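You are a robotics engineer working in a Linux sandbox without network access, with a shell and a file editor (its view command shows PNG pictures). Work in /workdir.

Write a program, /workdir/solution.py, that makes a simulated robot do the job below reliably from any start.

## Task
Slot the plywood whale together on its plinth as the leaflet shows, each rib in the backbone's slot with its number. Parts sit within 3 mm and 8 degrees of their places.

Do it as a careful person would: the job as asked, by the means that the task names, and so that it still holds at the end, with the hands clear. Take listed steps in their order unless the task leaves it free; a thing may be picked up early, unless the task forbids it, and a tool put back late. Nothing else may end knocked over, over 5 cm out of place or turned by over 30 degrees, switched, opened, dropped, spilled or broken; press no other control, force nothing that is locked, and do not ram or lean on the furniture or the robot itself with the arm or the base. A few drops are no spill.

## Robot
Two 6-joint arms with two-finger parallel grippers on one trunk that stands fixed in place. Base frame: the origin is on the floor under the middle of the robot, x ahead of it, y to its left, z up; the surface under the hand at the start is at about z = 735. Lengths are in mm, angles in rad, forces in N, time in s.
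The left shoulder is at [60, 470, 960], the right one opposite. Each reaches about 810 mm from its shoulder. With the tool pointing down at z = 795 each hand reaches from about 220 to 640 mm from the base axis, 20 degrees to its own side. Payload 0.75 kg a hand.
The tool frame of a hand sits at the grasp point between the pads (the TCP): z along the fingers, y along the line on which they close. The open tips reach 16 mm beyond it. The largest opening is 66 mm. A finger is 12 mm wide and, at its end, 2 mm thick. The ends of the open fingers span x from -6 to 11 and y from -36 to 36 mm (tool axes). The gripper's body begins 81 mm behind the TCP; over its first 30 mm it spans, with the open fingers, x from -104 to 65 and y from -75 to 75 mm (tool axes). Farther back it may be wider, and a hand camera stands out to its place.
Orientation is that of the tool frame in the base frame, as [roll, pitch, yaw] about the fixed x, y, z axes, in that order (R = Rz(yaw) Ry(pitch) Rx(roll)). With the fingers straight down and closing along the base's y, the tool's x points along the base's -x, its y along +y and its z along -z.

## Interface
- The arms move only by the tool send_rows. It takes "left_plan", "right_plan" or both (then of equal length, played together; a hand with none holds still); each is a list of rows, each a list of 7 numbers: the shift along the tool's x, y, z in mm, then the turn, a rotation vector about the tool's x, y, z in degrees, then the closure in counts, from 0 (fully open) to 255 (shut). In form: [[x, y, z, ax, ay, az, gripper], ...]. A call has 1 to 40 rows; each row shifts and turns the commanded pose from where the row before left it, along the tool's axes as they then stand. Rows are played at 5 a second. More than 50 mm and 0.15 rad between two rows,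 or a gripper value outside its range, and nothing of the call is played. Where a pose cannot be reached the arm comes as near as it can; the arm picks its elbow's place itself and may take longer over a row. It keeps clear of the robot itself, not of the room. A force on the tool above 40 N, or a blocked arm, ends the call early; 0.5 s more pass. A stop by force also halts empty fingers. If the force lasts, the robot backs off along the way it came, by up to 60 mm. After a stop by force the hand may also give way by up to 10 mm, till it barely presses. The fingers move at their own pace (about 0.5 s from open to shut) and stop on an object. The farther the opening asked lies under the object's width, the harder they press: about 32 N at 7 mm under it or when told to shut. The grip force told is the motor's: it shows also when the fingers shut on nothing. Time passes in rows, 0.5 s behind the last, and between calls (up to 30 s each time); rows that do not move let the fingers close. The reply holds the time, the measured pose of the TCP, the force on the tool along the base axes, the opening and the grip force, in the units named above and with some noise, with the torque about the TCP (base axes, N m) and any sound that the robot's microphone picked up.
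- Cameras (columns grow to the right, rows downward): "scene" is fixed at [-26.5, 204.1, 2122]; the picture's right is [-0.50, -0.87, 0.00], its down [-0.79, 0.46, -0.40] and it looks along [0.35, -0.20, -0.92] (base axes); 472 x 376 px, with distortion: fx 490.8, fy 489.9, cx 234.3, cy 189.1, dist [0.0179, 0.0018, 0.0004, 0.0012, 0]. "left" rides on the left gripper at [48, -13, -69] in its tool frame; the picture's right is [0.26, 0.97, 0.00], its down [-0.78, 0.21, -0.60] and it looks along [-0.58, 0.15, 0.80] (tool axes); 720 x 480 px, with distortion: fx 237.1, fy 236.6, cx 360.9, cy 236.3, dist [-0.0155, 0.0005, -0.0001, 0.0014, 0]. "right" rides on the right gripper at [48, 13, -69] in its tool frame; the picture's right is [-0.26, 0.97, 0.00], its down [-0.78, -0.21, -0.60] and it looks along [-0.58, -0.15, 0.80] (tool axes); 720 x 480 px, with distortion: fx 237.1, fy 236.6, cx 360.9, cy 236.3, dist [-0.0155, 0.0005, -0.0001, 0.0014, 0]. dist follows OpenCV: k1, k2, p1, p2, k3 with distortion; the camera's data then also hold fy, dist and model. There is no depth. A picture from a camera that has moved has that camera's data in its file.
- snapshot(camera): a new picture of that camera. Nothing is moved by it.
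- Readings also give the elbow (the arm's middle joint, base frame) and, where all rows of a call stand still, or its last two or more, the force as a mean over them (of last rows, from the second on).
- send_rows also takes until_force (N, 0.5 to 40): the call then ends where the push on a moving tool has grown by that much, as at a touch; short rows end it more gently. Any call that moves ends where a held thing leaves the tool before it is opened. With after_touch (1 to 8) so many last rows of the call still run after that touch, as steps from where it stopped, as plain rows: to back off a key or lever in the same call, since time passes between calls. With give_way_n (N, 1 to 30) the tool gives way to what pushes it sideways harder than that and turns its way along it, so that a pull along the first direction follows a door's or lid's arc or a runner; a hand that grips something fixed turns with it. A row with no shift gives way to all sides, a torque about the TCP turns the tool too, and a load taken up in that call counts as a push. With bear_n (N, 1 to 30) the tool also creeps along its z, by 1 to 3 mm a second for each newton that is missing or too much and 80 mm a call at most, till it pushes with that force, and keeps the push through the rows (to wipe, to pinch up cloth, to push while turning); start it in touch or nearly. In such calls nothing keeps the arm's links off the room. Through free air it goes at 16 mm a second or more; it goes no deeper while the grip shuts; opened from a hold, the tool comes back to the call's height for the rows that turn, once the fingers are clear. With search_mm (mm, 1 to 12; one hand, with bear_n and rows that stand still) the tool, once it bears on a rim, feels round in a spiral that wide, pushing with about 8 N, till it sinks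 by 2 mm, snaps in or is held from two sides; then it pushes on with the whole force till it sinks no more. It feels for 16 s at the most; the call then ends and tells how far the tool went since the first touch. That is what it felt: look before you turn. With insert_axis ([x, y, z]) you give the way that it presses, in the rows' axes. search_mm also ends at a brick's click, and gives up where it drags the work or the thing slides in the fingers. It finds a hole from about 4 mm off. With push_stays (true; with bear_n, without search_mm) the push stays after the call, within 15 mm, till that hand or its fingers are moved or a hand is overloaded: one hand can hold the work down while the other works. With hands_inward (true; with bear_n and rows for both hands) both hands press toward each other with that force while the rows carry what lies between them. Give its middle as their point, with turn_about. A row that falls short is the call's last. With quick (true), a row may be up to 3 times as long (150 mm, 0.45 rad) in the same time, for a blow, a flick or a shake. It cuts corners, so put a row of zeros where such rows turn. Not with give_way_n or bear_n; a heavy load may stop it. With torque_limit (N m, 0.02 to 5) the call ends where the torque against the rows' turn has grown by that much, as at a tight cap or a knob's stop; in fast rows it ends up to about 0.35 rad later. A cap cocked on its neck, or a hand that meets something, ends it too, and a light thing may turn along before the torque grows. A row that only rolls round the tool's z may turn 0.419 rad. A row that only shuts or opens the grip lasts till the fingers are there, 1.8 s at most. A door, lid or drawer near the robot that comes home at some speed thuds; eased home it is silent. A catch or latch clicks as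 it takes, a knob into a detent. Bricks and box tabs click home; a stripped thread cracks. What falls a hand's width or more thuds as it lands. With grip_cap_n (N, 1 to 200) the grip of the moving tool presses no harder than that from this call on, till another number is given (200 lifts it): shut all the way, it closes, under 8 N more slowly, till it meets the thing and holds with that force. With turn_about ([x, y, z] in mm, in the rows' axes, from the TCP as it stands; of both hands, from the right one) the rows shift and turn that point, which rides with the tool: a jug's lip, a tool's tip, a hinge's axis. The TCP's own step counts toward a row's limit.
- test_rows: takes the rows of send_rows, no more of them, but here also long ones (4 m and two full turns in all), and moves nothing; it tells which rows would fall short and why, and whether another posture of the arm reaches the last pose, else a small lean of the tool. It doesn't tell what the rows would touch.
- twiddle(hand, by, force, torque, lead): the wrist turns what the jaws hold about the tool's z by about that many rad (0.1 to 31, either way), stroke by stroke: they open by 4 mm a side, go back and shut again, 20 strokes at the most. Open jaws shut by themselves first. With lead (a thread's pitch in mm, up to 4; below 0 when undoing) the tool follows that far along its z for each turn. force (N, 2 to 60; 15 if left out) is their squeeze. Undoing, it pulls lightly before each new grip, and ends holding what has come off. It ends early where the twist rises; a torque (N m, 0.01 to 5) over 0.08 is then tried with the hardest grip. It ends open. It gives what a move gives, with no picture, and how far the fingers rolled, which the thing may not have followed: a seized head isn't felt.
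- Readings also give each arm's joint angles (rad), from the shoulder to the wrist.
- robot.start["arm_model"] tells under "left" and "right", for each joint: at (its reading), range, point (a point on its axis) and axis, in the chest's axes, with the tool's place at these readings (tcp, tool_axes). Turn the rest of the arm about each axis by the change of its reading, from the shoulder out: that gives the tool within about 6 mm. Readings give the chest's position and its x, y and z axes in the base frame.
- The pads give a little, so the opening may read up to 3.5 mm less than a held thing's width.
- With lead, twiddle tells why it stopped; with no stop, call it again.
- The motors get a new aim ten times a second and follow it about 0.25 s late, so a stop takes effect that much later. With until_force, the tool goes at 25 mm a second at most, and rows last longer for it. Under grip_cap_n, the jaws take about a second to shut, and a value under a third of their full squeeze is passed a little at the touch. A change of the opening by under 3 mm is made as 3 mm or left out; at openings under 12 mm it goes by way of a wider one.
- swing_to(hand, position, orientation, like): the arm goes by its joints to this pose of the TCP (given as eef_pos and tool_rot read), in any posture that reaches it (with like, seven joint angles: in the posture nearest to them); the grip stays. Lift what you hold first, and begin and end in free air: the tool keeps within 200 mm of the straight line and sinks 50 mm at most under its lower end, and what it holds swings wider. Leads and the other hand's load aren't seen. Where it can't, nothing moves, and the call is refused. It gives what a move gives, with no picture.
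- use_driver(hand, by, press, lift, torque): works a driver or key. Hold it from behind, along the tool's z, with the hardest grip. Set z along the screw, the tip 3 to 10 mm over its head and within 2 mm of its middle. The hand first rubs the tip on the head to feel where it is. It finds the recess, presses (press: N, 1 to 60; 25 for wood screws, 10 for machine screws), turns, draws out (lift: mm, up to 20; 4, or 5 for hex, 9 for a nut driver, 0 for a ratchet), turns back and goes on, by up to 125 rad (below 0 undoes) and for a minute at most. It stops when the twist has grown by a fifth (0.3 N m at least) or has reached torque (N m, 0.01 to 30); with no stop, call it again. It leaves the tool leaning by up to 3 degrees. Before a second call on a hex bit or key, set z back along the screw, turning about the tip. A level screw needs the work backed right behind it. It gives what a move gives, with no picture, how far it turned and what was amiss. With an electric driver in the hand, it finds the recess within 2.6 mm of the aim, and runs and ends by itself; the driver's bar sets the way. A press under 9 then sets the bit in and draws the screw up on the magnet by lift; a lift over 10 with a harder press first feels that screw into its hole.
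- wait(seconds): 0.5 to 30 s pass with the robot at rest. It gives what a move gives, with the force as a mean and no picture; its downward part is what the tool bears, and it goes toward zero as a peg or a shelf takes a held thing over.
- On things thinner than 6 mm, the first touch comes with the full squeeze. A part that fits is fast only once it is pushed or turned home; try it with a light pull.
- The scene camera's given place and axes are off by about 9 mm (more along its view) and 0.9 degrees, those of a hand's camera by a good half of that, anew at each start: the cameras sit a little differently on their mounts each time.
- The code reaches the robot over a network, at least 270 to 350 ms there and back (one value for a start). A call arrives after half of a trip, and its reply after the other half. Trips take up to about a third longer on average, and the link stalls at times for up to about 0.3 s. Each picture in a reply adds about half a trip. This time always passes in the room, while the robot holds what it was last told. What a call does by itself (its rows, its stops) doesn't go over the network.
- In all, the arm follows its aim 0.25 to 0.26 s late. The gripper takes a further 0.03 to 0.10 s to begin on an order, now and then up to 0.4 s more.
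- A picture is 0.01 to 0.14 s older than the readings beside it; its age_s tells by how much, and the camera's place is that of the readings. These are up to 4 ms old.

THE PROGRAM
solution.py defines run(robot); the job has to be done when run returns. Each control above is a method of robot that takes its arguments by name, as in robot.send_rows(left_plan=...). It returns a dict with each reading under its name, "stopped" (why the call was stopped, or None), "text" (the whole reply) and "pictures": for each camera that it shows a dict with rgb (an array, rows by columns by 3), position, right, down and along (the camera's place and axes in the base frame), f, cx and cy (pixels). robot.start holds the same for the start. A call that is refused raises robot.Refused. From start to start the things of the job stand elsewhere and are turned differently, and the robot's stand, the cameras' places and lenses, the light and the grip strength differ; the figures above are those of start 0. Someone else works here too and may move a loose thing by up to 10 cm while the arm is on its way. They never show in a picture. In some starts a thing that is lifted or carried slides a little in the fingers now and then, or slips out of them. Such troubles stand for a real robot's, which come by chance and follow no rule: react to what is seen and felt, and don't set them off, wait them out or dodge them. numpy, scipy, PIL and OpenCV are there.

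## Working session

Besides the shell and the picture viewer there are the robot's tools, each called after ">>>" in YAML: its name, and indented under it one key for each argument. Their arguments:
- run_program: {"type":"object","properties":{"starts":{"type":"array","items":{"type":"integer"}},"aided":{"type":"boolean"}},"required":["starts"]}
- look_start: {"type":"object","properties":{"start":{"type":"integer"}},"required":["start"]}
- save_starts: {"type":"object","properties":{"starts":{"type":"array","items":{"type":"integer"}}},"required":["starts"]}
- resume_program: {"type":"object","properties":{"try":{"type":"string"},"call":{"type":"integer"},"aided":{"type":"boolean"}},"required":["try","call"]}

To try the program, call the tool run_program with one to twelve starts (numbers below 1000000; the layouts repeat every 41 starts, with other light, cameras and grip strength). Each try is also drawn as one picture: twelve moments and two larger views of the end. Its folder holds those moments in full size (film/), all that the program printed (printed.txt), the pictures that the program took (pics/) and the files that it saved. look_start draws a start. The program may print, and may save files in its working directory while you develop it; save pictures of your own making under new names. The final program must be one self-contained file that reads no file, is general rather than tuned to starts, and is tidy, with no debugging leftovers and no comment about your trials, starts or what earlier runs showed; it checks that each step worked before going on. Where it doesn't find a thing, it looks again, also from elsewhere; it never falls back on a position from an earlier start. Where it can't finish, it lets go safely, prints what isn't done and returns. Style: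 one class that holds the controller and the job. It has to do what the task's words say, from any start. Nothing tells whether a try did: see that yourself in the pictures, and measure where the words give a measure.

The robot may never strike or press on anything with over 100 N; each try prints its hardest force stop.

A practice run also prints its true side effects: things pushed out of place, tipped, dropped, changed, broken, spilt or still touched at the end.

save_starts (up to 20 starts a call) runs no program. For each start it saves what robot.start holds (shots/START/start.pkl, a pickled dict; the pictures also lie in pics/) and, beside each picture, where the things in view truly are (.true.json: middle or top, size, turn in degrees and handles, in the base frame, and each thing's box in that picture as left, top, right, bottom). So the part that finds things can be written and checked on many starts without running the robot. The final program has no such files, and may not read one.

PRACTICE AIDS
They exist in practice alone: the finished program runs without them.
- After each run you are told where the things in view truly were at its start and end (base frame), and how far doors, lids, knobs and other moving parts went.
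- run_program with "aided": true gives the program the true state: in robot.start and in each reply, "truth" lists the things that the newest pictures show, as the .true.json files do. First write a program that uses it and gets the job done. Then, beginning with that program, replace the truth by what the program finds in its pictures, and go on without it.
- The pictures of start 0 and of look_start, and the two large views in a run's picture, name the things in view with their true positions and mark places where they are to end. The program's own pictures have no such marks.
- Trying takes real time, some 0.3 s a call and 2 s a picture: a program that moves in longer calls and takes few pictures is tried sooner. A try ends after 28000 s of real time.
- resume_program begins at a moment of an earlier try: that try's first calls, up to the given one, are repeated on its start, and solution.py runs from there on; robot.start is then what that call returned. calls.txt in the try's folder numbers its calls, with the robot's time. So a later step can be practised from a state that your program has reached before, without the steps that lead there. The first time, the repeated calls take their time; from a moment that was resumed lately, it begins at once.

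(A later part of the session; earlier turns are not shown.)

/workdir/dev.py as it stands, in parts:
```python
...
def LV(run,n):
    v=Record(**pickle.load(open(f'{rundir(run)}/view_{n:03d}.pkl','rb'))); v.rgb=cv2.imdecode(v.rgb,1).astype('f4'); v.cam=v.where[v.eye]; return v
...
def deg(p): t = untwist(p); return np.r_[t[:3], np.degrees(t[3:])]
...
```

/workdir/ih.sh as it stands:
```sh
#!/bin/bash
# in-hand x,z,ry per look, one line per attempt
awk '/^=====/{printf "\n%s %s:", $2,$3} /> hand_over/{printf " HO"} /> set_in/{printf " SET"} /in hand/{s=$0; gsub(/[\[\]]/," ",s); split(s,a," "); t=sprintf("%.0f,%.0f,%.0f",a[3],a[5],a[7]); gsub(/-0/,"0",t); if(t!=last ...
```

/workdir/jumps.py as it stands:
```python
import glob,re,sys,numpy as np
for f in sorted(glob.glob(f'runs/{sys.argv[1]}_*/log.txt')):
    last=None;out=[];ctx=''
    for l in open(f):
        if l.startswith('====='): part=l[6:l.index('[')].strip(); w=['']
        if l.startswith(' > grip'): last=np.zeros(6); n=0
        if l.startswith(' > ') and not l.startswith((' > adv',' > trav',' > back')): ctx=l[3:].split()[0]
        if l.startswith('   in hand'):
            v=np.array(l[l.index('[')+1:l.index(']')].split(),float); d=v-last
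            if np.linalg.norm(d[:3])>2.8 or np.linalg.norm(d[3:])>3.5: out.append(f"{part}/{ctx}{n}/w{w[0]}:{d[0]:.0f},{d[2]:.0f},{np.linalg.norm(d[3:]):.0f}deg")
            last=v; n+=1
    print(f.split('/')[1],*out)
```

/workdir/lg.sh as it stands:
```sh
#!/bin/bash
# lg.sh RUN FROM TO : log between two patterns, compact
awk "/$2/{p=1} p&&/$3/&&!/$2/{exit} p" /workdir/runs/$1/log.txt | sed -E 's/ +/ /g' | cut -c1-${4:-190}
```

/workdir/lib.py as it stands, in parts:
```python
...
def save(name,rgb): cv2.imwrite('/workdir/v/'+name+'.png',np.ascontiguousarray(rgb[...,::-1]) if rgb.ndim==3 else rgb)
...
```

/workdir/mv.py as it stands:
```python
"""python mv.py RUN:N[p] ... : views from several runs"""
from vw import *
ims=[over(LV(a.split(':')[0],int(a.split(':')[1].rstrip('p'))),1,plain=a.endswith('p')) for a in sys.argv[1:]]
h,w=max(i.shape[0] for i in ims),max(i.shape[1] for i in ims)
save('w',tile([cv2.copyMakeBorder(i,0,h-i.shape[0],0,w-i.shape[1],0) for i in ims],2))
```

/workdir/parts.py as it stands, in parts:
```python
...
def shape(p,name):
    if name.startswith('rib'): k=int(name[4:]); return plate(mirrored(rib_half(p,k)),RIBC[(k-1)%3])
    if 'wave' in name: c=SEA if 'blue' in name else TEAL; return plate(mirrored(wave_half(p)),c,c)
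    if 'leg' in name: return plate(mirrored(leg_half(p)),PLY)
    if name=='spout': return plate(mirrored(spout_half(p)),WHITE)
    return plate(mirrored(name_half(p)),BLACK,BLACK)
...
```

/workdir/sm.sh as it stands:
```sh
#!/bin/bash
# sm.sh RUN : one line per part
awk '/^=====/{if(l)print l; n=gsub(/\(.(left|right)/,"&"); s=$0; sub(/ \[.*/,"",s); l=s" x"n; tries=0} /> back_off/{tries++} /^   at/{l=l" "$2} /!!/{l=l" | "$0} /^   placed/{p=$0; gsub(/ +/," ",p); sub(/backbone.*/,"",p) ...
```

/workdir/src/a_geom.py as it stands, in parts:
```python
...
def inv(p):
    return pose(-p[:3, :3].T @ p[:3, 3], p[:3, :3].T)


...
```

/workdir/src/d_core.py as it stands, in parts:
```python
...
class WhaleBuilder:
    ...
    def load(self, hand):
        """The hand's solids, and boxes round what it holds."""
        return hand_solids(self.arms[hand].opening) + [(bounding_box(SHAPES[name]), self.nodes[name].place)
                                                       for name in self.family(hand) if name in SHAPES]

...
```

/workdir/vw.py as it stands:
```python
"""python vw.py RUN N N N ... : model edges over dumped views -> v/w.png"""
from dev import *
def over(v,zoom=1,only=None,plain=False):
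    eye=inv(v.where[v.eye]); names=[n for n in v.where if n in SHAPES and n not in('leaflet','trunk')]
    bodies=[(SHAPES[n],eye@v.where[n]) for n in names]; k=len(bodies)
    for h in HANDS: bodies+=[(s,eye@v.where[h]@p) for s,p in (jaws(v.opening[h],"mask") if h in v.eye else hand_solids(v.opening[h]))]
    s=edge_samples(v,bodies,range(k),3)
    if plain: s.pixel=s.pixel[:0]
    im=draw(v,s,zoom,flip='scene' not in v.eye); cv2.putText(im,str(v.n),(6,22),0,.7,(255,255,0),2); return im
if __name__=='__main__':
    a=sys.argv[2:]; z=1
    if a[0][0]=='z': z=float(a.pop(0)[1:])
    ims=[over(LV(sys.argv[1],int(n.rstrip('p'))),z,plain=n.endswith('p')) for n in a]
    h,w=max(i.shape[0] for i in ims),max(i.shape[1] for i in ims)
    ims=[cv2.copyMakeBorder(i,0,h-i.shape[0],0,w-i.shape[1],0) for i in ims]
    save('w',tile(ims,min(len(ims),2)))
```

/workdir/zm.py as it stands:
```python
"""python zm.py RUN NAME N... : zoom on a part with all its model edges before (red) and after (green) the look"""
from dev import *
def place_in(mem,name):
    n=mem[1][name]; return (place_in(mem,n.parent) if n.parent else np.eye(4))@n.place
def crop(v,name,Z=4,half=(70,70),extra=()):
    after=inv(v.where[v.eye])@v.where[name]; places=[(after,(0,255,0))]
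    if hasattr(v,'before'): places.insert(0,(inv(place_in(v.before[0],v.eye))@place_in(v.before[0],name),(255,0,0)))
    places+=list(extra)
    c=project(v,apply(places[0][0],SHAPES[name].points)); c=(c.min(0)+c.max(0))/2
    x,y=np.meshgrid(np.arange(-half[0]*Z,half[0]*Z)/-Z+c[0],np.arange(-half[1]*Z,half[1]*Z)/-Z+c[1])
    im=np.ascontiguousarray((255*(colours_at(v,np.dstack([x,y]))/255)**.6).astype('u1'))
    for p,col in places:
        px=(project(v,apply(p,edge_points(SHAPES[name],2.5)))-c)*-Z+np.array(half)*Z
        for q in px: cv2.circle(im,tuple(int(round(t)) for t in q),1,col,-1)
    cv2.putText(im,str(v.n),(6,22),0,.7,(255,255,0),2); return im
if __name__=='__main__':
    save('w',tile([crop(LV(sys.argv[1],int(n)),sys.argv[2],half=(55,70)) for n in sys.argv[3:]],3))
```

>>> run_program:
  starts: [86,89,94,99,87,90,82,85,91,92]
  aided: true

```text
start 86: the program ran to its end; ended at 2760 s after 1604 calls; force stops 0; side effects: none; picture: runs/033_start86/film.png
truly, at the start (base frame, mm): slotted plinth middle [532.0, 50.0, 745.0], turned -87.0 degrees; plywood leg middle [702.0, 447.0, 782.0], turned -86.0 degrees; plywood leg middle [671.0, -290.0, 782.0], turned -93.0 degrees; blue wave middle [432.0, 428.0, 757.0], turned -86.0 degrees; teal wave middle [456.0, -281.0, 757.0], turned -93.0 degrees; black name plate middle [402.0, -279.0, 756.0], turned -93.0 degrees; beige rib middle [489.0, 386.0, 772.0], turned -86.0 degrees; blue rib middle [543.0, 390.0, 776.0], turned -86.0 degrees; white flipper rib middle [594.0, 439.0, 779.0], turned -86.0 degrees; beige rib middle [651.0, 397.0, 780.0], turned -86.0 degrees; blue rib middle [645.0, 489.0, 779.0], turned -86.0 degrees; white rib middle [537.0, 482.0, 778.0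], turned -86.0 degrees; beige rib middle [615.0, -334.0, 775.0], turned -93.0 degrees; blue rib middle [619.0, -242.0, 772.0], turned -93.0 degrees; white rib middle [565.0, -240.0, 769.0], turned -93.0 degrees; beige rib middle [508.0, -329.0, 766.0], turned -93.0 degrees
truly, at the end (base frame, mm): slotted plinth middle [509.0, 40.0, 745.0], turned -89.0 degrees; plywood leg middle [508.0, 128.0, 786.0], turned -179.0 degrees; plywood leg middle [510.0, 8.0, 786.0], turned 1.0 degrees; blue wave middle [554.0, 119.0, 761.0], turned 91.0 degrees; teal wave middle [558.0, -36.0, 761.0], turned -89.0 degrees; black name plate middle [461.0, -21.0, 760.0], turned -88.0 degrees; beige rib middle [506.0, 188.0, 826.0], turned 1.0 degrees; blue rib middle [507.0, 164.0, 827.0], turned 1.0 degrees; white flipper rib middle [508.0, 141.0, 827.0], turned 1.0 degrees; beige rib middle [508.0, 116.0, 827.0], turned 1.0 degrees; blue rib middle [509.0, 93.0, 827.0], turned 1.0 degrees; white rib middle [509.0, 69.0, 827.0], turned 1.0 degrees; beige rib middle [510.0, 45.0, 827.0], turned -179.0 degrees; blue rib middle [510.0, 21.0, 826.0], turned -179.0 degrees; white rib middle [511.0, -3.0, 826.0], turned -179.0 degrees; beige rib middle [511.0, -28.0, 827.0], turned -179.0 degrees
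The whale is built.

start 89: the program ran to its end; ended at 3539 s after 1910 calls; force stops 0; side effects: none; picture: runs/033_start89/film.png
truly, at the start (base frame, mm): slotted plinth middle [520.0, 147.0, 745.0], turned -88.0 degrees; plywood leg middle [742.0, 491.0, 782.0], turned -86.0 degrees; plywood leg middle [713.0, -288.0, 782.0], turned -97.0 degrees; blue wave middle [473.0, 471.0, 757.0], turned -86.0 degrees; teal wave middle [499.0, -263.0, 757.0], turned -97.0 degrees; black name plate middle [445.0, -256.0, 756.0], turned -97.0 degrees; beige rib middle [530.0, 429.0, 772.0], turned -86.0 degrees; blue rib middle [584.0, 433.0, 776.0], turned -86.0 degrees; white flipper rib middle [635.0, 483.0, 779.0], turned -86.0 degrees; beige rib middle [692.0, 441.0, 780.0], turned -86.0 degrees; blue rib middle [685.0, 532.0, 779.0], turned -86.0 degrees; white rib middle [578.0, 525.0, 778.0], turned -86.0 degrees; beige rib middle [654.0, -327.0, 775.0], turned -97.0 degrees; blue rib middle [665.0, -236.0, 772.0], turned -97.0 degrees; white rib middle [611.0, -229.0, 769.0], turned -97.0 degrees; beige rib middle [547.0, -315.0, 766.0], turned -97.0 degrees
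truly, at the end (base frame, mm): slotted plinth middle [486.0, 151.0, 745.0], turned -90.0 degrees; plywood leg middle [486.0, 239.0, 786.0], turned 180.0 degrees; plywood leg middle [486.0, 119.0, 786.0], turned 0.0 degrees; blue wave middle [533.0, 229.0, 761.0], turned 90.0 degrees; teal wave middle [533.0, 72.0, 761.0], turned -90.0 degrees; black name plate middle [436.0, 91.0, 760.0], turned -90.0 degrees; beige rib middle [486.0, 299.0, 826.0], turned 0.0 degrees; blue rib middle [486.0, 274.0, 827.0], turned 180.0 degrees; white flipper rib middle [486.0, 250.0, 827.0], turned 180.0 degrees; beige rib middle [486.0, 227.0, 827.0], turned 0.0 degrees; blue rib middle [486.0, 203.0, 827.0], turned 0.0 degrees; white rib middle [486.0, 178.0, 827.0], turned 180.0 degrees; beige rib middle [486.0, 155.0, 827.0], turned 0.0 degrees; blue rib middle [485.0, 130.0, 826.0], turned 0.0 degrees; white rib middle [486.0, 107.0, 826.0], turned 0.0 degrees; beige rib middle [485.0, 82.0, 827.0], turned 0.0 degrees
The whale is built.

start 94: the program ran to its end; ended at 2871 s after 1748 calls; force stops 0; side effects: none; picture: runs/033_start94/film.png
truly, at the start (base frame, mm): slotted plinth middle [517.0, 62.0, 745.0], turned -94.0 degrees; plywood leg middle [760.0, 480.0, 782.0], turned -91.0 degrees; plywood leg middle [712.0, -285.0, 782.0], turned -84.0 degrees; blue wave middle [490.0, 483.0, 757.0], turned -91.0 degrees; teal wave middle [497.0, -308.0, 757.0], turned -84.0 degrees; black name plate middle [443.0, -314.0, 756.0], turned -84.0 degrees; beige rib middle [544.0, 436.0, 772.0], turned -91.0 degrees; blue rib middle [598.0, 435.0, 776.0], turned -91.0 degrees; white flipper rib middle [652.0, 481.0, 779.0], turned -91.0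 degrees; beige rib middle [706.0, 434.0, 780.0], turned -91.0 degrees; blue rib middle [707.0, 526.0, 779.0], turned -91.0 degrees; white rib middle [599.0, 527.0, 778.0], turned -91.0 degrees; beige rib middle [663.0, -336.0, 775.0], turned -84.0 degrees; blue rib middle [653.0, -245.0, 772.0], turned -84.0 degrees; white rib middle [599.0, -251.0, 769.0], turned -84.0 degrees; beige rib middle [555.0, -348.0, 766.0], turned -84.0 degrees
truly, at the end (base frame, mm): slotted plinth middle [503.0, 55.0, 745.0], turned -95.0 degrees; blue wave middle [557.0, 128.0, 761.0], turned 84.0 degrees; teal wave middle [542.0, -27.0, 761.0], turned -95.0 degrees; black name plate middle [448.0, 0.0, 760.0], turned -95.0 degrees; beige rib middle [518.0, 203.0, 826.0], turned -6.0 degrees; blue rib middle [515.0, 179.0, 827.0], turned 175.0 degrees; white flipper rib middle [513.0, 155.0, 827.0], turned 174.0 degrees; beige rib middle [511.0, 131.0, 827.0], turned 174.0 degrees; blue rib middle [509.0, 107.0, 827.0], turned 174.0 degrees; white rib middle [506.0, 83.0, 827.0], turned 174.0 degrees; beige rib middle [504.0, 60.0, 827.0], turned -6.0 degrees; blue rib middle [502.0, 36.0, 826.0], turned -5.0 degrees; white rib middle [499.0, 12.0, 826.0], turned 174.0 degrees; beige rib middle [497.0, -12.0, 827.0], turned 174.0 degrees; blue rib middle [495.0, -36.0, 828.0], turned 174.0 degrees; white rib middle [493.0, -60.0, 830.0], turned -6.0 degrees
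The whale is built.

start 99: the program ran to its end; ended at 3668 s after 1993 calls; force stops 0; side effects: none; picture: runs/033_start99/film.png
truly, at the start (base frame, mm): slotted plinth middle [532.0, 113.0, 745.0], turned -94.0 degrees; plywood leg middle [681.0, 458.0, 782.0], turned -86.0 degrees; plywood leg middle [728.0, -259.0, 782.0], turned -79.0 degrees; blue wave middle [412.0, 440.0, 757.0], turned -86.0 degrees; teal wave middle [516.0, -301.0, 757.0], turned -79.0 degrees; black name plate middle [463.0, -311.0, 756.0], turned -79.0 degrees; beige rib middle [469.0, 398.0, 772.0], turned -86.0 degrees; blue rib middle [522.0, 401.0, 776.0], turned -86.0 degrees; white flipper rib middle [573.0, 451.0, 779.0], turned -86.0 degrees; beige rib middle [630.0, 408.0, 780.0], turned -86.0 degrees; blue rib middle [624.0, 500.0, 779.0], turned -86.0 degrees; white rib middle [516.0, 493.0, 778.0], turned -86.0 degrees; beige rib middle [684.0, -314.0, 775.0], turned -79.0 degrees; blue rib middle [666.0, -224.0, 772.0], turned -79.0 degrees; white rib middle [613.0, -235.0, 769.0], turned -79.0 degrees; beige rib middle [578.0, -335.0, 766.0], turned -79.0 degrees
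truly, at the end (base frame, mm): slotted plinth middle [533.0, 113.0, 745.0], turned -94.0 degrees; plywood leg middle [531.0, 81.0, 786.0], turned -3.0 degrees; blue wave middle [584.0, 188.0, 761.0], turned 86.0 degrees; teal wave middle [575.0, 32.0, 761.0], turned -93.0 degrees; black name plate middle [479.0, 56.0, 760.0], turned -94.0 degrees; beige rib middle [542.0, 261.0, 826.0], turned -4.0 degrees; blue rib middle [540.0, 237.0, 827.0], turned -3.0 degrees; white flipper rib middle [539.0, 213.0, 827.0], turned -4.0 degrees; beige rib middle [538.0, 189.0, 827.0], turned -3.0 degrees; blue rib middle [536.0, 165.0, 827.0], turned -4.0 degrees; white rib middle [535.0, 141.0, 827.0], turned -3.0 degrees; beige rib middle [533.0, 117.0, 827.0], turned -3.0 degrees; blue rib middle [532.0, 93.0, 826.0], turned 177.0 degrees; white rib middle [530.0, 69.0, 826.0], turned -3.0 degrees; beige rib middle [529.0, 45.0, 827.0], turned -3.0 degrees; blue rib middle [528.0, 21.0, 828.0], turned -4.0 degrees
Trying again: the name plate is not where it was
Trying again: the name plate is not where it was
Trying again: the fingers have missed the rib 8
The whale is built.

start 87: the program ran to its end; ended at 3503 s after 1962 calls; force stops 0; side effects: none; picture: runs/033_start87/film.png
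truly, at the start (base frame, mm): slotted plinth middle [494.0, 61.0, 745.0], turned -84.0 degrees; plywood leg middle [665.0, 424.0, 782.0], turned -80.0 degrees; plywood leg middle [709.0, -332.0, 782.0], turned -84.0 degrees; blue wave middle [399.0, 379.0, 757.0], turned -80.0 degrees; teal wave middle [494.0, -355.0, 757.0], turned -84.0 degrees; black name plate middle [440.0, -361.0, 756.0], turned -84.0 degrees; beige rib middle [460.0, 343.0, 772.0], turned -80.0 degrees; blue rib middle [513.0, 352.0, 776.0], turned -80.0 degrees; white flipper rib middle [559.0, 406.0, 779.0], turned -80.0 degrees; beige rib middle [620.0, 370.0, 780.0], turned -80.0 degrees; blue rib middle [604.0, 461.0, 779.0], turned -80.0 degrees; white rib middle [498.0, 442.0, 778.0], turned -80.0 degrees; beige rib middle [660.0, -384.0, 775.0], turned -84.0 degrees; blue rib middle [650.0, -292.0, 772.0], turned -84.0 degrees; white rib middle [597.0, -298.0, 769.0], turned -84.0 degrees; beige rib middle [553.0, -395.0, 766.0], turned -84.0 degrees
truly, at the end (base frame, mm): slotted plinth middle [465.0, 63.0, 745.0], turned -86.0 degrees; plywood leg middle [458.0, 151.0, 786.0], turned -176.0 degrees; plywood leg middle [467.0, 31.0, 786.0], turned -176.0 degrees; blue wave middle [505.0, 145.0, 761.0], turned 94.0 degrees; teal wave middle [517.0, -11.0, 761.0], turned -86.0 degrees; black name plate middle [419.0, 0.0, 760.0], turned -85.0 degrees; beige rib middle [453.0, 211.0, 826.0], turned 4.0 degrees; blue rib middle [455.0, 187.0, 827.0], turned 5.0 degrees; white flipper rib middle [457.0, 162.0, 827.0], turned 5.0 degrees; beige rib middle [459.0, 139.0, 827.0], turned 4.0 degrees; blue rib middle [461.0, 115.0, 827.0], turned 5.0 degrees; white rib middle [463.0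, 91.0, 827.0], turned 5.0 degrees; beige rib middle [465.0, 67.0, 827.0], turned 4.0 degrees; blue rib middle [467.0, 43.0, 826.0], turned 4.0 degrees; white rib middle [468.0, 19.0, 826.0], turned -175.0 degrees; beige rib middle [470.0, -5.0, 827.0], turned -175.0 degrees
Trying again: the right arm stopped short: stopped in row 30 (right hand): the held thing left the tool; the commanded pose is now the measured one
Trying again: the rib 8 does not go into its seat
The whale is built.

start 90: the program ran to its end; ended at 2673 s after 1539 calls; force stops 0; side effects: none; picture: runs/033_start90/film.png
truly, at the start (base frame, mm): slotted plinth middle [378.0, 19.0, 745.0], turned -84.0 degrees; plywood leg middle [543.0, 434.0, 782.0], turned -89.0 degrees; plywood leg middle [553.0, -313.0, 782.0], turned -84.0 degrees; blue wave middle [273.0, 429.0, 757.0], turned -89.0 degrees; teal wave middle [338.0, -335.0, 757.0], turned -84.0 degrees; black name plate middle [284.0, -340.0, 756.0], turned -84.0 degrees; beige rib middle [328.0, 384.0, 772.0], turned -89.0 degrees; blue rib middle [382.0, 385.0, 776.0], turned -89.0 degrees; white flipper rib middle [435.0, 432.0, 779.0], turned -89.0 degrees; beige rib middle [490.0, 387.0, 780.0], turned -89.0 degrees; blue rib middle [488.0, 479.0, 779.0], turned -89.0 degrees; white rib middle [380.0, 477.0, 778.0], turned -89.0 degrees; beige rib middle [504.0, -364.0, 775.0], turned -84.0 degrees; blue rib middle [494.0, -273.0, 772.0], turned -84.0 degrees; white rib middle [440.0, -278.0, 769.0], turned -84.0 degrees; beige rib middle [396.0, -375.0, 766.0], turned -84.0 degrees
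truly, at the end (base frame, mm): slotted plinth middle [379.0, 18.0, 745.0], turned -84.0 degrees; plywood leg middle [371.0, 106.0, 786.0], turned 6.0 degrees; plywood leg middle [382.0, -13.0, 786.0], turned -174.0 degrees; blue wave middle [419.0, 101.0, 761.0], turned 95.0 degrees; teal wave middle [434.0, -54.0, 761.0], turned -84.0 degrees; black name plate middle [335.0, -46.0, 760.0], turned -84.0 degrees; beige rib middle [365.0, 166.0, 826.0], turned 6.0 degrees; blue rib middle [368.0, 142.0, 827.0], turned 5.0 degrees; white flipper rib middle [370.0, 119.0, 827.0], turned 6.0 degrees; beige rib middle [372.0, 94.0, 827.0], turned 6.0 degrees; blue rib middle [374.0, 70.0, 827.0], turned 6.0 degrees; white rib middle [377.0, 46.0, 827.0], turned 6.0 degrees; beige rib middle [379.0, 23.0, 827.0], turned -175.0 degrees; blue rib middle [381.0, -1.0, 826.0], turned -175.0 degrees; white rib middle [384.0, -25.0, 826.0], turned -175.0 degrees; beige rib middle [386.0, -49.0, 827.0], turned -175.0 degrees
The whale is built.

start 82: the program ran to its end; ended at 2705 s after 1533 calls; force stops 0; side effects: none; picture: runs/033_start82/film.png
truly, at the start (base frame, mm): slotted plinth middle [418.0, -26.0, 745.0], turned -85.0 degrees; plywood leg middle [662.0, 349.0, 782.0], turned -100.0 degrees; plywood leg middle [617.0, -382.0, 782.0], turned -86.0 degrees; blue wave middle [396.0, 398.0, 757.0], turned -100.0 degrees; teal wave middle [402.0, -397.0, 757.0], turned -86.0 degrees; black name plate middle [348.0, -401.0, 756.0], turned -86.0 degrees; beige rib middle [441.0, 343.0, 772.0], turned -100.0 degrees; blue rib middle [494.0, 333.0, 776.0], turned -100.0 degrees; white flipper rib middle [556.0, 369.0, 779.0], turned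 -100.0 degrees; beige rib middle [600.0, 314.0, 780.0], turned -100.0 degrees; blue rib middle [617.0, 404.0, 779.0], turned -100.0 degrees; white rib middle [511.0, 424.0, 778.0], turned -100.0 degrees; beige rib middle [566.0, -432.0, 775.0], turned -86.0 degrees; blue rib middle [560.0, -340.0, 772.0], turned -86.0 degrees; white rib middle [506.0, -344.0, 769.0], turned -86.0 degrees; beige rib middle [459.0, -439.0, 766.0], turned -86.0 degrees
truly, at the end (base frame, mm): slotted plinth middle [418.0, -26.0, 745.0], turned -85.0 degrees; plywood leg middle [410.0, 62.0, 786.0], turned -175.0 degrees; plywood leg middle [421.0, -57.0, 786.0], turned -175.0 degrees; blue wave middle [458.0, 56.0, 761.0], turned -85.0 degrees; teal wave middle [471.0, -100.0, 761.0], turned 95.0 degrees; black name plate middle [373.0, -90.0, 760.0], turned -85.0 degrees; beige rib middle [405.0, 122.0, 826.0], turned -174.0 degrees; blue rib middle [407.0, 98.0, 827.0], turned -175.0 degrees; white flipper rib middle [410.0, 74.0, 827.0], turned 5.0 degrees; beige rib middle [412.0, 50.0, 827.0], turned 6.0 degrees; blue rib middle [414.0, 26.0, 827.0], turned -175.0 degrees; white rib middle [416.0, 3.0, 827.0], turned -175.0 degrees; beige rib middle [418.0, -21.0, 827.0], turned -175.0 degrees; blue rib middle [420.0, -45.0, 826.0], turned -175.0 degrees; white rib middle [422.0, -69.0, 826.0], turned -175.0 degrees; beige rib middle [424.0, -93.0, 827.0], turned -175.0 degrees
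The whale is built.

start 85: the program ran to its end; ended at 1002 s after 351 calls; force stops 0; side effects: none; picture: runs/033_start85/film.png
truly, at the start (base frame, mm): slotted plinth middle [485.0, -2.0, 745.0], turned -99.0 degrees; plywood leg middle [662.0, 321.0, 782.0], turned -90.0 degrees; plywood leg middle [697.0, -462.0, 782.0], turned -117.0 degrees; blue wave middle [392.0, 319.0, 757.0], turned -90.0 degrees; teal wave middle [505.0, -364.0, 757.0], turned -117.0 degrees; black name plate middle [457.0, -339.0, 756.0], turned -117.0 degrees; beige rib middle [447.0, 274.0, 772.0], turned -90.0 degrees; blue rib middle [501.0, 274.0, 776.0], turned -90.0 degrees; white flipper rib middle [554.0, 321.0, 779.0], turned -90.0 degrees; beige rib middle [609.0, 275.0, 780.0], turned -90.0 degrees; blue rib middle [608.0, 367.0, 779.0], turned -90.0 degrees; white rib middle [500.0, 366.0, 778.0], turned -90.0 degrees; beige rib middle [628.0, -479.0, 775.0], turned -117.0 degrees; blue rib middle [670.0, -397.0, 772.0], turned -117.0 degrees; white rib middle [622.0, -372.0, 769.0], turned -117.0 degrees; beige rib middle [532.0, -429.0, 766.0], turned -117.0 degrees
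truly, at the end (base frame, mm): slotted plinth middle [485.0, -2.0, 745.0], turned -99.0 degrees; plywood leg middle [662.0, 321.0, 782.0], turned -90.0 degrees; plywood leg middle [697.0, -462.0, 782.0], turned -117.0 degrees; blue wave middle [392.0, 319.0, 757.0], turned -90.0 degrees; teal wave middle [505.0, -364.0, 757.0], turned -117.0 degrees; black name plate middle [457.0, -339.0, 756.0], turned -117.0 degrees; beige rib middle [447.0, 274.0, 772.0], turned -90.0 degrees; blue rib middle [501.0, 274.0, 776.0], turned -90.0 degrees; white flipper rib middle [554.0, 321.0, 779.0], turned -90.0 degrees; beige rib middle [609.0, 275.0, 780.0], turned -90.0 degrees; blue rib middle [608.0, 367.0, 779.0], turned -90.0 degrees; white rib middle [500.0, 366.0, 778.0], turned -90.0 degrees; beige rib middle [628.0, -479.0, 775.0], turned -117.0 degrees; blue rib middle [670.0, -397.0, 772.0], turned -117.0 degrees; white rib middle [622.0, -372.0, 769.0], turned -117.0 degrees; beige rib middle [532.0, -429.0, 766.0], turned -117.0 degrees
Trying again: the rest is not to be found
Trying again: the rest is not to be found
Trying again: the rest is not to be found
Trying again: the rest is not to be found
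Trying again: the rest is not to be found
Trying again: the rest is not to be found
Trying again: the rest is not to be found
Not in place: name plate, teal wave, blue wave, front leg, hind leg, backbone, rib 1, rib 2, rib 3, rib 4, rib 5, rib 6, rib 7, rib 8, rib 9, rib 10, rib 11, rib 12, fluke, spout.

start 91: the program ran to its end; ended at 2731 s after 1626 calls; force stops 0; side effects: none; picture: runs/033_start91/film.png
truly, at the start (base frame, mm): slotted plinth middle [495.0, 65.0, 745.0], turned -85.0 degrees; plywood leg middle [667.0, 509.0, 782.0], turned -73.0 degrees; plywood leg middle [611.0, -321.0, 782.0], turned -96.0 degrees; blue wave middle [409.0, 431.0, 757.0], turned -73.0 degrees; teal wave middle [396.0, -298.0, 757.0], turned -96.0 degrees; black name plate middle [342.0, -292.0, 756.0], turned -96.0 degrees; beige rib middle [474.0, 403.0, 772.0], turned -73.0 degrees; blue rib middle [525.0, 418.0, 776.0], turned -73.0 degrees; white flipper rib middle [564.0, 478.0, 779.0], turned -73.0 degrees; beige rib middle [629.0, 450.0, 780.0], turned -73.0 degrees; blue rib middle [602.0, 538.0, 779.0], turned -73.0 degrees; white rib middle [499.0, 506.0, 778.0], turned -73.0 degrees; beige rib middle [552.0, -361.0, 775.0], turned -96.0 degrees; blue rib middle [562.0, -269.0, 772.0], turned -96.0 degrees; white rib middle [508.0, -263.0, 769.0], turned -96.0 degrees; beige rib middle [445.0, -349.0, 766.0], turned -96.0 degrees
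truly, at the end (base frame, mm): slotted plinth middle [466.0, 69.0, 745.0], turned -87.0 degrees; plywood leg middle [460.0, 157.0, 786.0], turned -177.0 degrees; blue wave middle [508.0, 150.0, 761.0], turned 93.0 degrees; teal wave middle [517.0, -6.0, 761.0], turned -87.0 degrees; black name plate middle [419.0, 7.0, 760.0], turned -86.0 degrees; beige rib middle [457.0, 217.0, 826.0], turned 3.0 degrees; blue rib middle [458.0, 193.0, 827.0], turned -177.0 degrees; white flipper rib middle [459.0, 169.0, 827.0], turned 3.0 degrees; beige rib middle [461.0, 145.0, 827.0], turned 4.0 degrees; blue rib middle [462.0, 121.0, 827.0], turned 3.0 degrees; white rib middle [464.0, 97.0, 827.0], turned 3.0 degrees; beige rib middle [465.0, 73.0, 827.0], turned -176.0 degrees; blue rib middle [466.0, 49.0, 826.0], turned -177.0 degrees; white rib middle [468.0, 25.0, 826.0], turned -175.0 degrees; beige rib middle [469.0, 1.0, 827.0], turned -178.0 degrees; blue rib middle [471.0, -23.0, 828.0], turned -177.0 degrees
The whale is built.

start 92: the program ran to its end; ended at 2395 s after 1542 calls; force stops 0; side effects: none; picture: runs/033_start92/film.png
truly, at the start (base frame, mm): slotted plinth middle [475.0, -34.0, 745.0], turned -83.0 degrees; plywood leg middle [643.0, 441.0, 782.0], turned -78.0 degrees; plywood leg middle [674.0, -347.0, 782.0], turned -93.0 degrees; blue wave middle [379.0, 383.0, 757.0], turned -78.0 degrees; teal wave middle [458.0, -336.0, 757.0], turned -93.0 degrees; black name plate middle [404.0, -334.0, 756.0], turned -93.0 degrees; beige rib middle [442.0, 349.0, 772.0], turned -78.0 degrees; blue rib middle [495.0, 361.0, 776.0], turned -78.0 degrees; white flipper rib middle [538.0, 418.0, 779.0], turned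 -78.0 degrees; beige rib middle [600.0, 384.0, 780.0], turned -78.0 degrees; blue rib middle [580.0, 474.0, 779.0], turned -78.0 degrees; white rib middle [475.0, 451.0, 778.0], turned -78.0 degrees; beige rib middle [618.0, -390.0, 775.0], turned -93.0 degrees; blue rib middle [622.0, -298.0, 772.0], turned -93.0 degrees; white rib middle [568.0, -296.0, 769.0], turned -93.0 degrees; beige rib middle [510.0, -385.0, 766.0], turned -93.0 degrees
truly, at the end (base frame, mm): slotted plinth middle [476.0, -35.0, 745.0], turned -83.0 degrees; plywood leg middle [466.0, 53.0, 786.0], turned 7.0 degrees; plywood leg middle [480.0, -67.0, 786.0], turned 7.0 degrees; blue wave middle [513.0, 48.0, 761.0], turned 97.0 degrees; teal wave middle [532.0, -107.0, 761.0], turned -83.0 degrees; black name plate middle [434.0, -100.0, 760.0], turned -83.0 degrees; beige rib middle [459.0, 112.0, 826.0], turned -173.0 degrees; blue rib middle [462.0, 88.0, 827.0], turned -173.0 degrees; white flipper rib middle [465.0, 64.0, 827.0], turned 7.0 degrees; beige rib middle [323.0, 261.0, 767.0], turned 2.0 degrees; blue rib middle [579.0, 474.0, 779.0], turned -78.0 degrees; white rib middle [474.0, 451.0, 778.0], turned -78.0 degrees; beige rib middle [618.0, -390.0, 775.0], turned -93.0 degrees; blue rib middle [622.0, -298.0, 772.0], turned -93.0 degrees; white rib middle [568.0, -296.0, 769.0], turned -93.0 degrees; beige rib middle [510.0, -385.0, 766.0], turned -93.0 degrees
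Trying again: the teal wave is not where it was
Trying again: the rib 4 does not go into its seat
Trying again: the rib 4 does not go into its seat
Trying again: the rib 4 does not go into its seat
Trying again: the rib 4 does not go into its seat
Trying again: the rib 4 does not go into its seat
Trying again: the rib 4 does not go into its seat
Not in place: rib 4, rib 5, rib 6, rib 7, rib 8, rib 9, rib 10, rib 11, rib 12, fluke, spout.
```

```bash
cd /workdir; export OMP_NUM_THREADS=1; grep -E "^found|^locate|^fingers" runs/033_start85/log.txt | head -14 | sed -E 's/ +/ /g'; grep -B8 -m1 "^locate rest" runs/033_start85/log.txt | cut -c1-100; ./sm.sh 033_start92 150 | tail -8 | head -4;  ./ih.sh 033_start92 | tail -7 | head -3
```

```text
fingers left [0.98 0.98 0.66 0.64 0.98 0.98]
fingers right [0.98 0.99 0.98 0.98 0.98 0.98]
found plinth 0.82 [489.16 -27.8 735. -0. -0. -98.5 ]
found rest 0.58 [524.66 -90.34 735. -0. -0. -93.49]
found block 0.88 [334.2 -99.93 735. 0. 0. -75.4 ]
found left rack 0.87 [535.93 300.45 735. 0. 0. -89.9 ]
found right rack 0.85 [ 590.39 -440. 735. -0. -0. -116.39]
locate plinth [0.54 0.96] [-33.52 -4.52 0. 0. 0. -3.5 ]
locate left rack [0.97 0.97] [-3. 0. 0. 0. 0. -0.]
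locate plinth [0.97 0.97] [ -2.96 -21. 0. 0. 0. -1.5 ]
locate right rack [0.95 0.95] [-11.96 -17.96 0. 0. 0. -1.5 ]
locate rest [0.12 0.19 0.1 0.12 0.13 0.13] [15.79 -7.66 0. 0. 0. 5. ]
locate rest [0.1 0.1 0.19 0.12 0.14 0.11] [ 94.37 -17.14 0. 0. 0. -1.5 ]
locate rest [0.13 0.13 0.13 0.08 0.15 0.13] [ 3.52 -5.19 0. 0. 0. 6.5 ]
 > travel right 66
r t 131.0 at [388.6 -17.3 951.4] lag [-4  1  4  8  7  0] sag [-5 14 -4  8  5 -2] F [-6.3, -8.9, -1.2
  reg 19 right camera rest:1/25 backbone:33/273 moved [ 1.29  1.51  0.14  0.01 -0.05  1.09]
  reg 19 right camera rest:1/28 backbone:48/251 moved [ 2.58  6.2  -0.07 -0.01 -0.01 -2.13]
  reg 19 right camera rest:2/28 backbone:22/260 moved [-3.71  3.93  0.64  0.1  -0.08  0.76]
  reg 19 right camera rest:2/28 backbone:36/321 moved [-2.3   0.84  0.27  0.03  0.    1.52]
  reg 19 right camera rest:1/28 backbone:40/315 moved [ 3.1  -3.24  0.49  0.08  0.02 -1.47]
  reg 19 right camera rest:0/26 backbone:39/306 moved [-1.33  1.25 -0.08 -0.02  0.01  1.08]
locate rest [0.12 0.19 0.1  0.12 0.13 0.13] [15.79 -7.66  0.    0.    0.    5.  ]
rib 2 x1 55 38 21 10 1 placed [-0.03 0. -0.2 -0.02 -0.18 0.05] 
rib 3 x1 58 41 21 10 1 placed [ 0.2 -0.12 -0.46 -0.15 -0.1 -0.14] 
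rib 4 x1 59 42 21 21 59 42 21 21 59 42 21 21 59 42 21 21 | !! TROUBLE in set_in Trouble the rib 4 does not go into its seat
rib 4 x1 59 42 21 21 59 42 21 21 59 42 21 21 59 42 21 21 | !! TROUBLE in set_in Trouble the rib 4 does not go into its seat
rib 3: -1,2,-2 SET -1,3,-1 -1,4,-1. -1,5,-1 -1,6,-1..
rib 4: 0,-1,0 SET 1,5,2 1,5,0. 2,5,0 1,5,0 1,5,1 1,5,0.. 2,5,-1. 2,5,0 1,5,0 1,5,-1 2,5,-1. 2,5,0 1,5,0. 2,5,-1.. 2,5,0. !!
rib 4: SET 1,5,-1 1,5,0............. 1,5,-1 1,5,0....... !!
```

```bash
cd /workdir; export OMP_NUM_THREADS=1; ./lg.sh 033_start92 '===== rib 4' 'TROUBLE' 130 | grep -E "=====|reg|in hand| at [0-9]+ \[|shares ." | sed -E 's/(camera).*(rib4:[0-9\/]+).*moved/\1 \2 moved/' | sed -n '1p;6,24p'; sed -n '/^def flattened/,/^def lying_place/p' src/c_vision.py
```

```text
===== rib 4 [('left', array([ -9.5 , 0. , 66.25, 173.87, 0. , 46.59]), 6.0)]
 reg 142 left camera rib4:81/87 moved [ 0.03 -0.14 0.05 -0.02 -0.01 -0.09]
 in hand [-0.21 -0.03 -0.75 0.19 0.16 -0. ]
 reg 143 left camera backbone:154/173 rib1:51/56 rib2:54/56 rib3:52/53 plinth:76/76 bluewave:24/28 frontleg:8/8 tealwave:20/33 hin
 reg 143 left camera backbone:154/173 rib1:51/56 rib2:54/56 rib3:52/53 plinth:76/76 bluewave:24/27 frontleg:8/8 tealwave:20/33 hin
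 in hand [ 0.79 -0.03 5.15 0.21 1.69 0.03]
 reg 144 left camera backbone:215/240 rib1:55/60 rib2:71/75 rib3:67/72 plinth:96/96 bluewave:37/39 frontleg:15/15 tealwave:24/41 h
 in hand [ 1.46 -0.02 5.24 0.27 -0.35 0.02]
 reg 145 left camera backbone:237/254 rib1:58/64 rib2:74/78 rib3:67/81 plinth:98/98 bluewave:42/43 frontleg:15/15 tealwave:28/45 h
 in hand [ 1.49 -0.03 5.23 0.26 -0.31 0.02]
 at 59 [ 0.16 0.42 -0.85 0.56 0.46 0.02] seat off [-0.2 0.24 0.09]
 reg 146 left camera backbone:239/265 rib1:64/74 rib2:78/79 rib3:71/82 plinth:105/105 bluewave:41/42 frontleg:16/17 tealwave:29/51
 in hand [ 1.5 -0.03 5.22 0.23 -0.15 0.02]
 at 42 [0.45 0.55 0.24 0.27 0.41 0.26] seat off [-0.14 0.04 -0.01]
 reg 147 left camera backbone:269/301 rib1:67/76 rib2:74/78 rib3:69/75 plinth:107/107 bluewave:41/41 frontleg:8/11 tealwave:33/54 
 in hand [ 1.43 -0.03 5.2 0.29 0.29 0.02]
 at 21 [ 0.85 0.05 17.52 0.11 -0.59 0.06] seat off [ 0.87 -2.53 -0.14]
 reg 148 left camera backbone:269/296 rib1:70/78 rib2:72/75 rib3:69/77 plinth:105/105 bluewave:42/42 frontleg:12/18 tealwave:33/54
 in hand [ 1.36 -0.02 5.21 0.36 0.7 0. ]
 at 21 [ 1.16 0.03 17.47 0.1 -0.72 -0.11] seat off [ 1.14 -3.3 -0.15]
def flattened(view, plane, half, cell):
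    """The picture as it lies on a plane (given in the camera's frame), and where the plane is in it."""
    x, y = np.meshgrid(*[np.arange(-n, n + 1) * cell for n in half])
    points = apply(plane, np.dstack([x, y, 0 * x]))
    pixels = project(view, points)
    return colours_at(view, pixels), (points[..., 2] > NEAR) & (pixels > 0).all(2) & (pixels < view.size - 1).all(2)


def template(eye, bodies, plane, half, cell):
    """How bodies on the table would look from the eye, flattened on a plane (all in the base frame)."""
    along = plane[:3, 3] - eye
    distance = np.linalg.norm(along)
    aim = pose(eye, Rotation.align_vectors([along], [(0, 0, 1)])[0].as_matrix())
    size = int(2.6 * np.hypot(*half))
    view = Record(size=np.array([size, size]), focal=np.full(2, distance / cell), centre=np.full(2, size / 2),
                  dist=np.zeros(5), pose=aim)
    drawn = render(view, [(shape, inv(aim) @ place) for shape, place in bodies])
    colours = PALETTE[np.where(drawn.materials == UNKNOWN, TABLE, drawn.materials)]
    view.rgb = cv2.GaussianBlur(colours[drawn.face_at].astype("f4"), (0, 0), 0.9)
    return flattened(view, inv(aim) @ plane, half, cell)[0]


def vivid(picture):
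    """A picture in which hue counts for more than brightness."""
    roots = np.sqrt(picture)
    return 4 * roots - 3 * roots.mean(2, keepdims=True)


def best_match(view, eye, bodies, middle, span, angles, cell):
    """Slides and turns the bodies over the table about `middle`; gives the best likeness and move."""
    points = np.vstack([apply(inv(middle) @ place, shape.points) for shape, place in bodies])
    half = ((abs(points[:, :2]).max(0) + 12) / cell).astype(int)
    model = vivid(template(eye[:3, 3], bodies, middle, half, cell))
    slide = int(span / cell)
    best = (-1.0, np.eye(4))
    for angle in angles:
        plane = middle @ turn("z", angle)
        picture, inside = flattened(view, inv(eye) @ plane, half + slide, cell)
        picture[~inside] = PALETTE[TABLE]
        scores = cv2.matchTemplate(vivid(picture) + grain(picture.shape), model, cv2.TM_CCOEFF_NORMED)
        _, score, _, at = cv2.minMaxLoc(scores)
        if score > best[0]:
            best = (score, plane @ move(*(np.array(at) - slide) * cell) @ inv(middle))
    return best


def grain(shape):
    """A little noise, so that a blank stretch of table is like nothing."""
    return np.random.default_rng(0).normal(0, 0.35, shape).astype("f4")


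def lying_place(view, eye, bodies, name, middle):
```

```bash
cd /workdir; export OMP_NUM_THREADS=1; python zm.py 033_start92 'rib 4' 146 147 148; cp v/w.png v/w1.png; python mv.py 033_start92:148 033_start85:6 ; ./lg.sh 033_start92 '===== rib 4' 'TROUBLE' 130 | sed -n '/at 42/,/at 21/p' | grep "^l t" | head -8
```

```text
l t 1269.5 at [448.1 34.7 902.5] lag [ 2 -8 -7 2 5 2] sag [ 2 6 -2 4 3 0] F [1.0, -0.4, 3.0] op 5.0 
l t 1270.9 at [448.4 34.3 900.4] lag [ 1 -7 -14 9 10 -10] sag [ 2 6 -2 4 3 0] F [1.3, -1.8, 3.0] op 5.0 
l t 1272.3 at [448.6 33.8 899.6] lag [ 2 -11 -11 4 6 -8] sag [ 2 6 -2 4 3 0] F [-0.2, -1.2, 4.4] op 5.0 
l t 1273.7 at [448.7 32.2 899.5] lag [ 4 -12 -14 -1 4 -7] sag [ 2 6 -2 4 3 0] F [1.2, -2.0, 7.9] op 5.0 
l t 1275.1 at [448.4 32.1 899.4] lag [ 3 -13 -12 0 -2 -9] sag [ 2 6 -2 4 3 0] F [0.7, -2.5, 7.8] op 5.0 
l t 1276.5 at [448.2 32. 899.5] lag [ 3 -14 -13 0 -1 -6] sag [ 2 6 -2 4 3 0] F [0.9, -2.4, 7.2] op 5.0 
l t 1313.2 at [448.8 36.2 901.1] lag [-4 -9 -9 3 5 0] sag [-1 8 -3 3 2 -1] F [1.1, -1.6, 3.1] op 5.0 
l t 1314.6 at [448.6 35.2 899.5] lag [ 0 -10 -11 -2 5 3] sag [-1 8 -3 3 2 -1] F [1.1, -2.0, 4.3] op 5.0 Traceback (most recent call last):
  File "/workdir/mv.py", line 3, in <module>
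    ims=[over(LV(a.split(':')[0],int(a.split(':')[1].rstrip('p'))),1,plain=a.endswith('p')) for a in sys.argv[1:]]
         ~~~~^^^^^^^^^^^^^^^^^^^^^^^^^^^^^^^^^^^^^^^^^^^^^^^^^^^^^^^^^^^^^^^^^^^^^^^^^^^^^^
  File "/workdir/vw.py", line 7, in over
    s=edge_samples(v,bodies,range(k),3)
  File "<string>", line 691, in edge_samples
ValueError: not enough values to unpack (expected 6, got 0)
```

```bash
cd /workdir; export OMP_NUM_THREADS=1; python - <<'E'
from vw import *
from PIL import Image
a=np.array(Image.open('v/w1.png').convert('RGB'))
v=LV('033_start85',6); b=cv2.resize(v.rgb.astype('u1'),None,fx=1.27,fy=1.27)
c=over(LV('033_start92',148))
row=np.zeros((480,1320,3),'u1'); row[:,:720]=c; row[:b.shape[0],720:720+b.shape[1]]=b[:480,:600]
Image.fromarray(np.vstack([a,row])).save('v/w.png')
E
```

```text
(no output)
```

View /workdir/v/w.png

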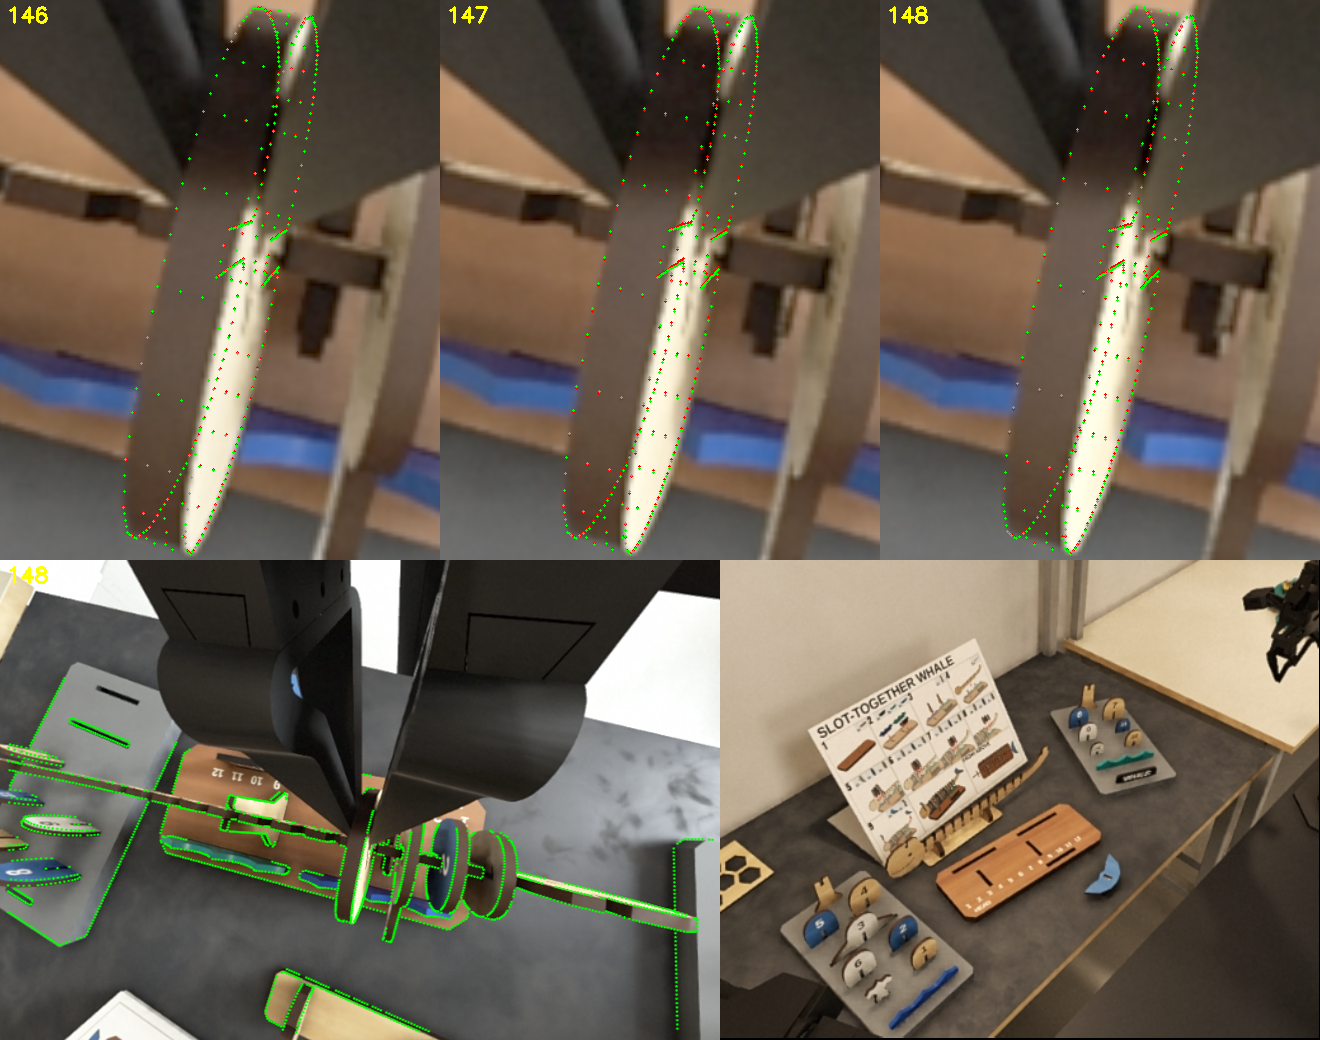

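```bash
cd /workdir; export OMP_NUM_THREADS=1; python - <<'E'
from dev import *
W=pickle.load(open('worlds.pkl','rb'))
for n in ('plinth','rest','block','left rack','right rack'):
    a=np.array([deg((inv(w['plinth']) if n!='plinth' else np.eye(4))@w[n])[[0,1,5]] for w in W.values()]); print(n,len(a),a.min(0).round(),a.max(0).round())
E
grep -h "^found [a-z]* *[a-z]* 0" runs/03[013]*/log.txt | grep -v again | awk '{n=($3~/rack/)?$2$3:$2; s=($3~/rack/)?$4:$3; if(!(n in m)||s<m[n])m[n]=s; t[n]+=s;c[n]++} END{for(n in m)print n,m[n],t[n]/c[n]}'
./sm.sh 033_start99 230 | grep -A1 '!!' | sed 's/placed.*\]//;s/TROUBLE in//g'; ./sm.sh 033_start87 230 | grep -A1 '!!'| sed 's/placed.*\]//;s/TROUBLE in//g'; ./ih.sh 033_start87 | grep "rib 8"; ./ih.sh 033_start99 | grep -E "name|rib 8"; grep "===== rib 8" runs/033_start87/log.txt | sed -E 's/ +/ /g;s/array//g' | cut -c1-260;  python jumps.py 033 | awk 'NF>1' | cut -c1-250
```

```text
plinth 20 [ 378. -107. -100.] [532. 147. -83.]
rest 20 [-93. 116.  -8.] [ 95. 186.   8.]
block 20 [-100. -277.  -23.] [ 170. -113.   21.]
left rack 20 [-439.  -79.  -15.] [-323.  145.   25.]
right rack 20 [296. -52. -23.] [420. 167.  15.]
block 0.59 0.883333
leftrack 0.45 0.781944
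rest 0.56 0.801111
plinth 0.38 0.813056
rightrack 0.67 0.804444
name plate x1 | !!  grip Trouble the name plate is not where it was
name plate x1 16 5 1   | !!  grip Trouble the name plate is not where it was
teal wave x1 16 5 1  
--
rib 8 x4 | !!  grip Trouble the fingers have missed the rib 8
rib 8 x3 52 35 21 10 1  
hind leg x1 | !!  travel Trouble the right arm stopped short: stopped in row 30 (right hand): the held thing left the tool; the commanded pose is now the measured one
hind leg x2 16 5 1  
--
rib 8 x1 52 35 35 52 35 35 52 35 35 52 35 35 | !!  set_in Trouble the rib 8 does not go into its seat
rib 8 x3 52 35 21 10 1  
rib 8: 1,0,0 SET 1,3,8................... !!
rib 8: HO 2,6,2 0,0,-1 HO 0,1,-1. SET. 0,2,-1 0,2,-2 0,3,-3 -1,3,-3..
name plate: !!
name plate: 0,-1,1 SET 0,0,0.... !!
rib 8: 1,1,-1 HO. 1,-1,0 HO 1,0,0 !!
rib 8: HO 0,4,4 -1,1,1 HO -1,0,0 0,0,-2 SET 0,0,-1 0,1,0 0,1,1 0,1,2 0,1,1 1,1,0.
===== rib 8 [('right', ([ 0. , 0. , 32.49, -114.04, -114.04, -24.24]), 50)]
===== rib 8 [('right', ([ 0.02, -1.51, 34.95, -118.35, -118.59, -17.25]), 50), ('left', ([-7.87, 0. , 18.59, 0. , 20. , 0. ]), 6.0), ('right', ([-13.79, 0. , 53.99, 166.3 , 0. , 68.88]), 6.0)]
033_start86 rib 5/grip0/w:-0,3,0deg
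033_start87 front leg/set_in1/w:-1,7,0deg rib 8/set_in1/w:0,2,7deg rib 8/hand_over21/w:2,3,6deg
033_start89 rib 5/grip0/w:-3,-3,1deg
033_start91 backbone/grip0/w:3,4,1deg rib 1/steady1/w:0,3,0deg rib 10/steady2/w:0,1,4deg
033_start92 rib 4/set_in1/w:1,6,2deg
033_start94 front leg/grip0/w:-4,-2,2deg rib 1/steady1/w:0,4,0deg rib 4/grip0/w:-1,-3,1deg rib 5/grip0/w:-1,-3,1deg
033_start99 rib 6/set_in1/w:-0,6,3deg rib 8/hand_over0/w:-0,4,4deg rib 11/grip0/w:-1,-4,0deg
```

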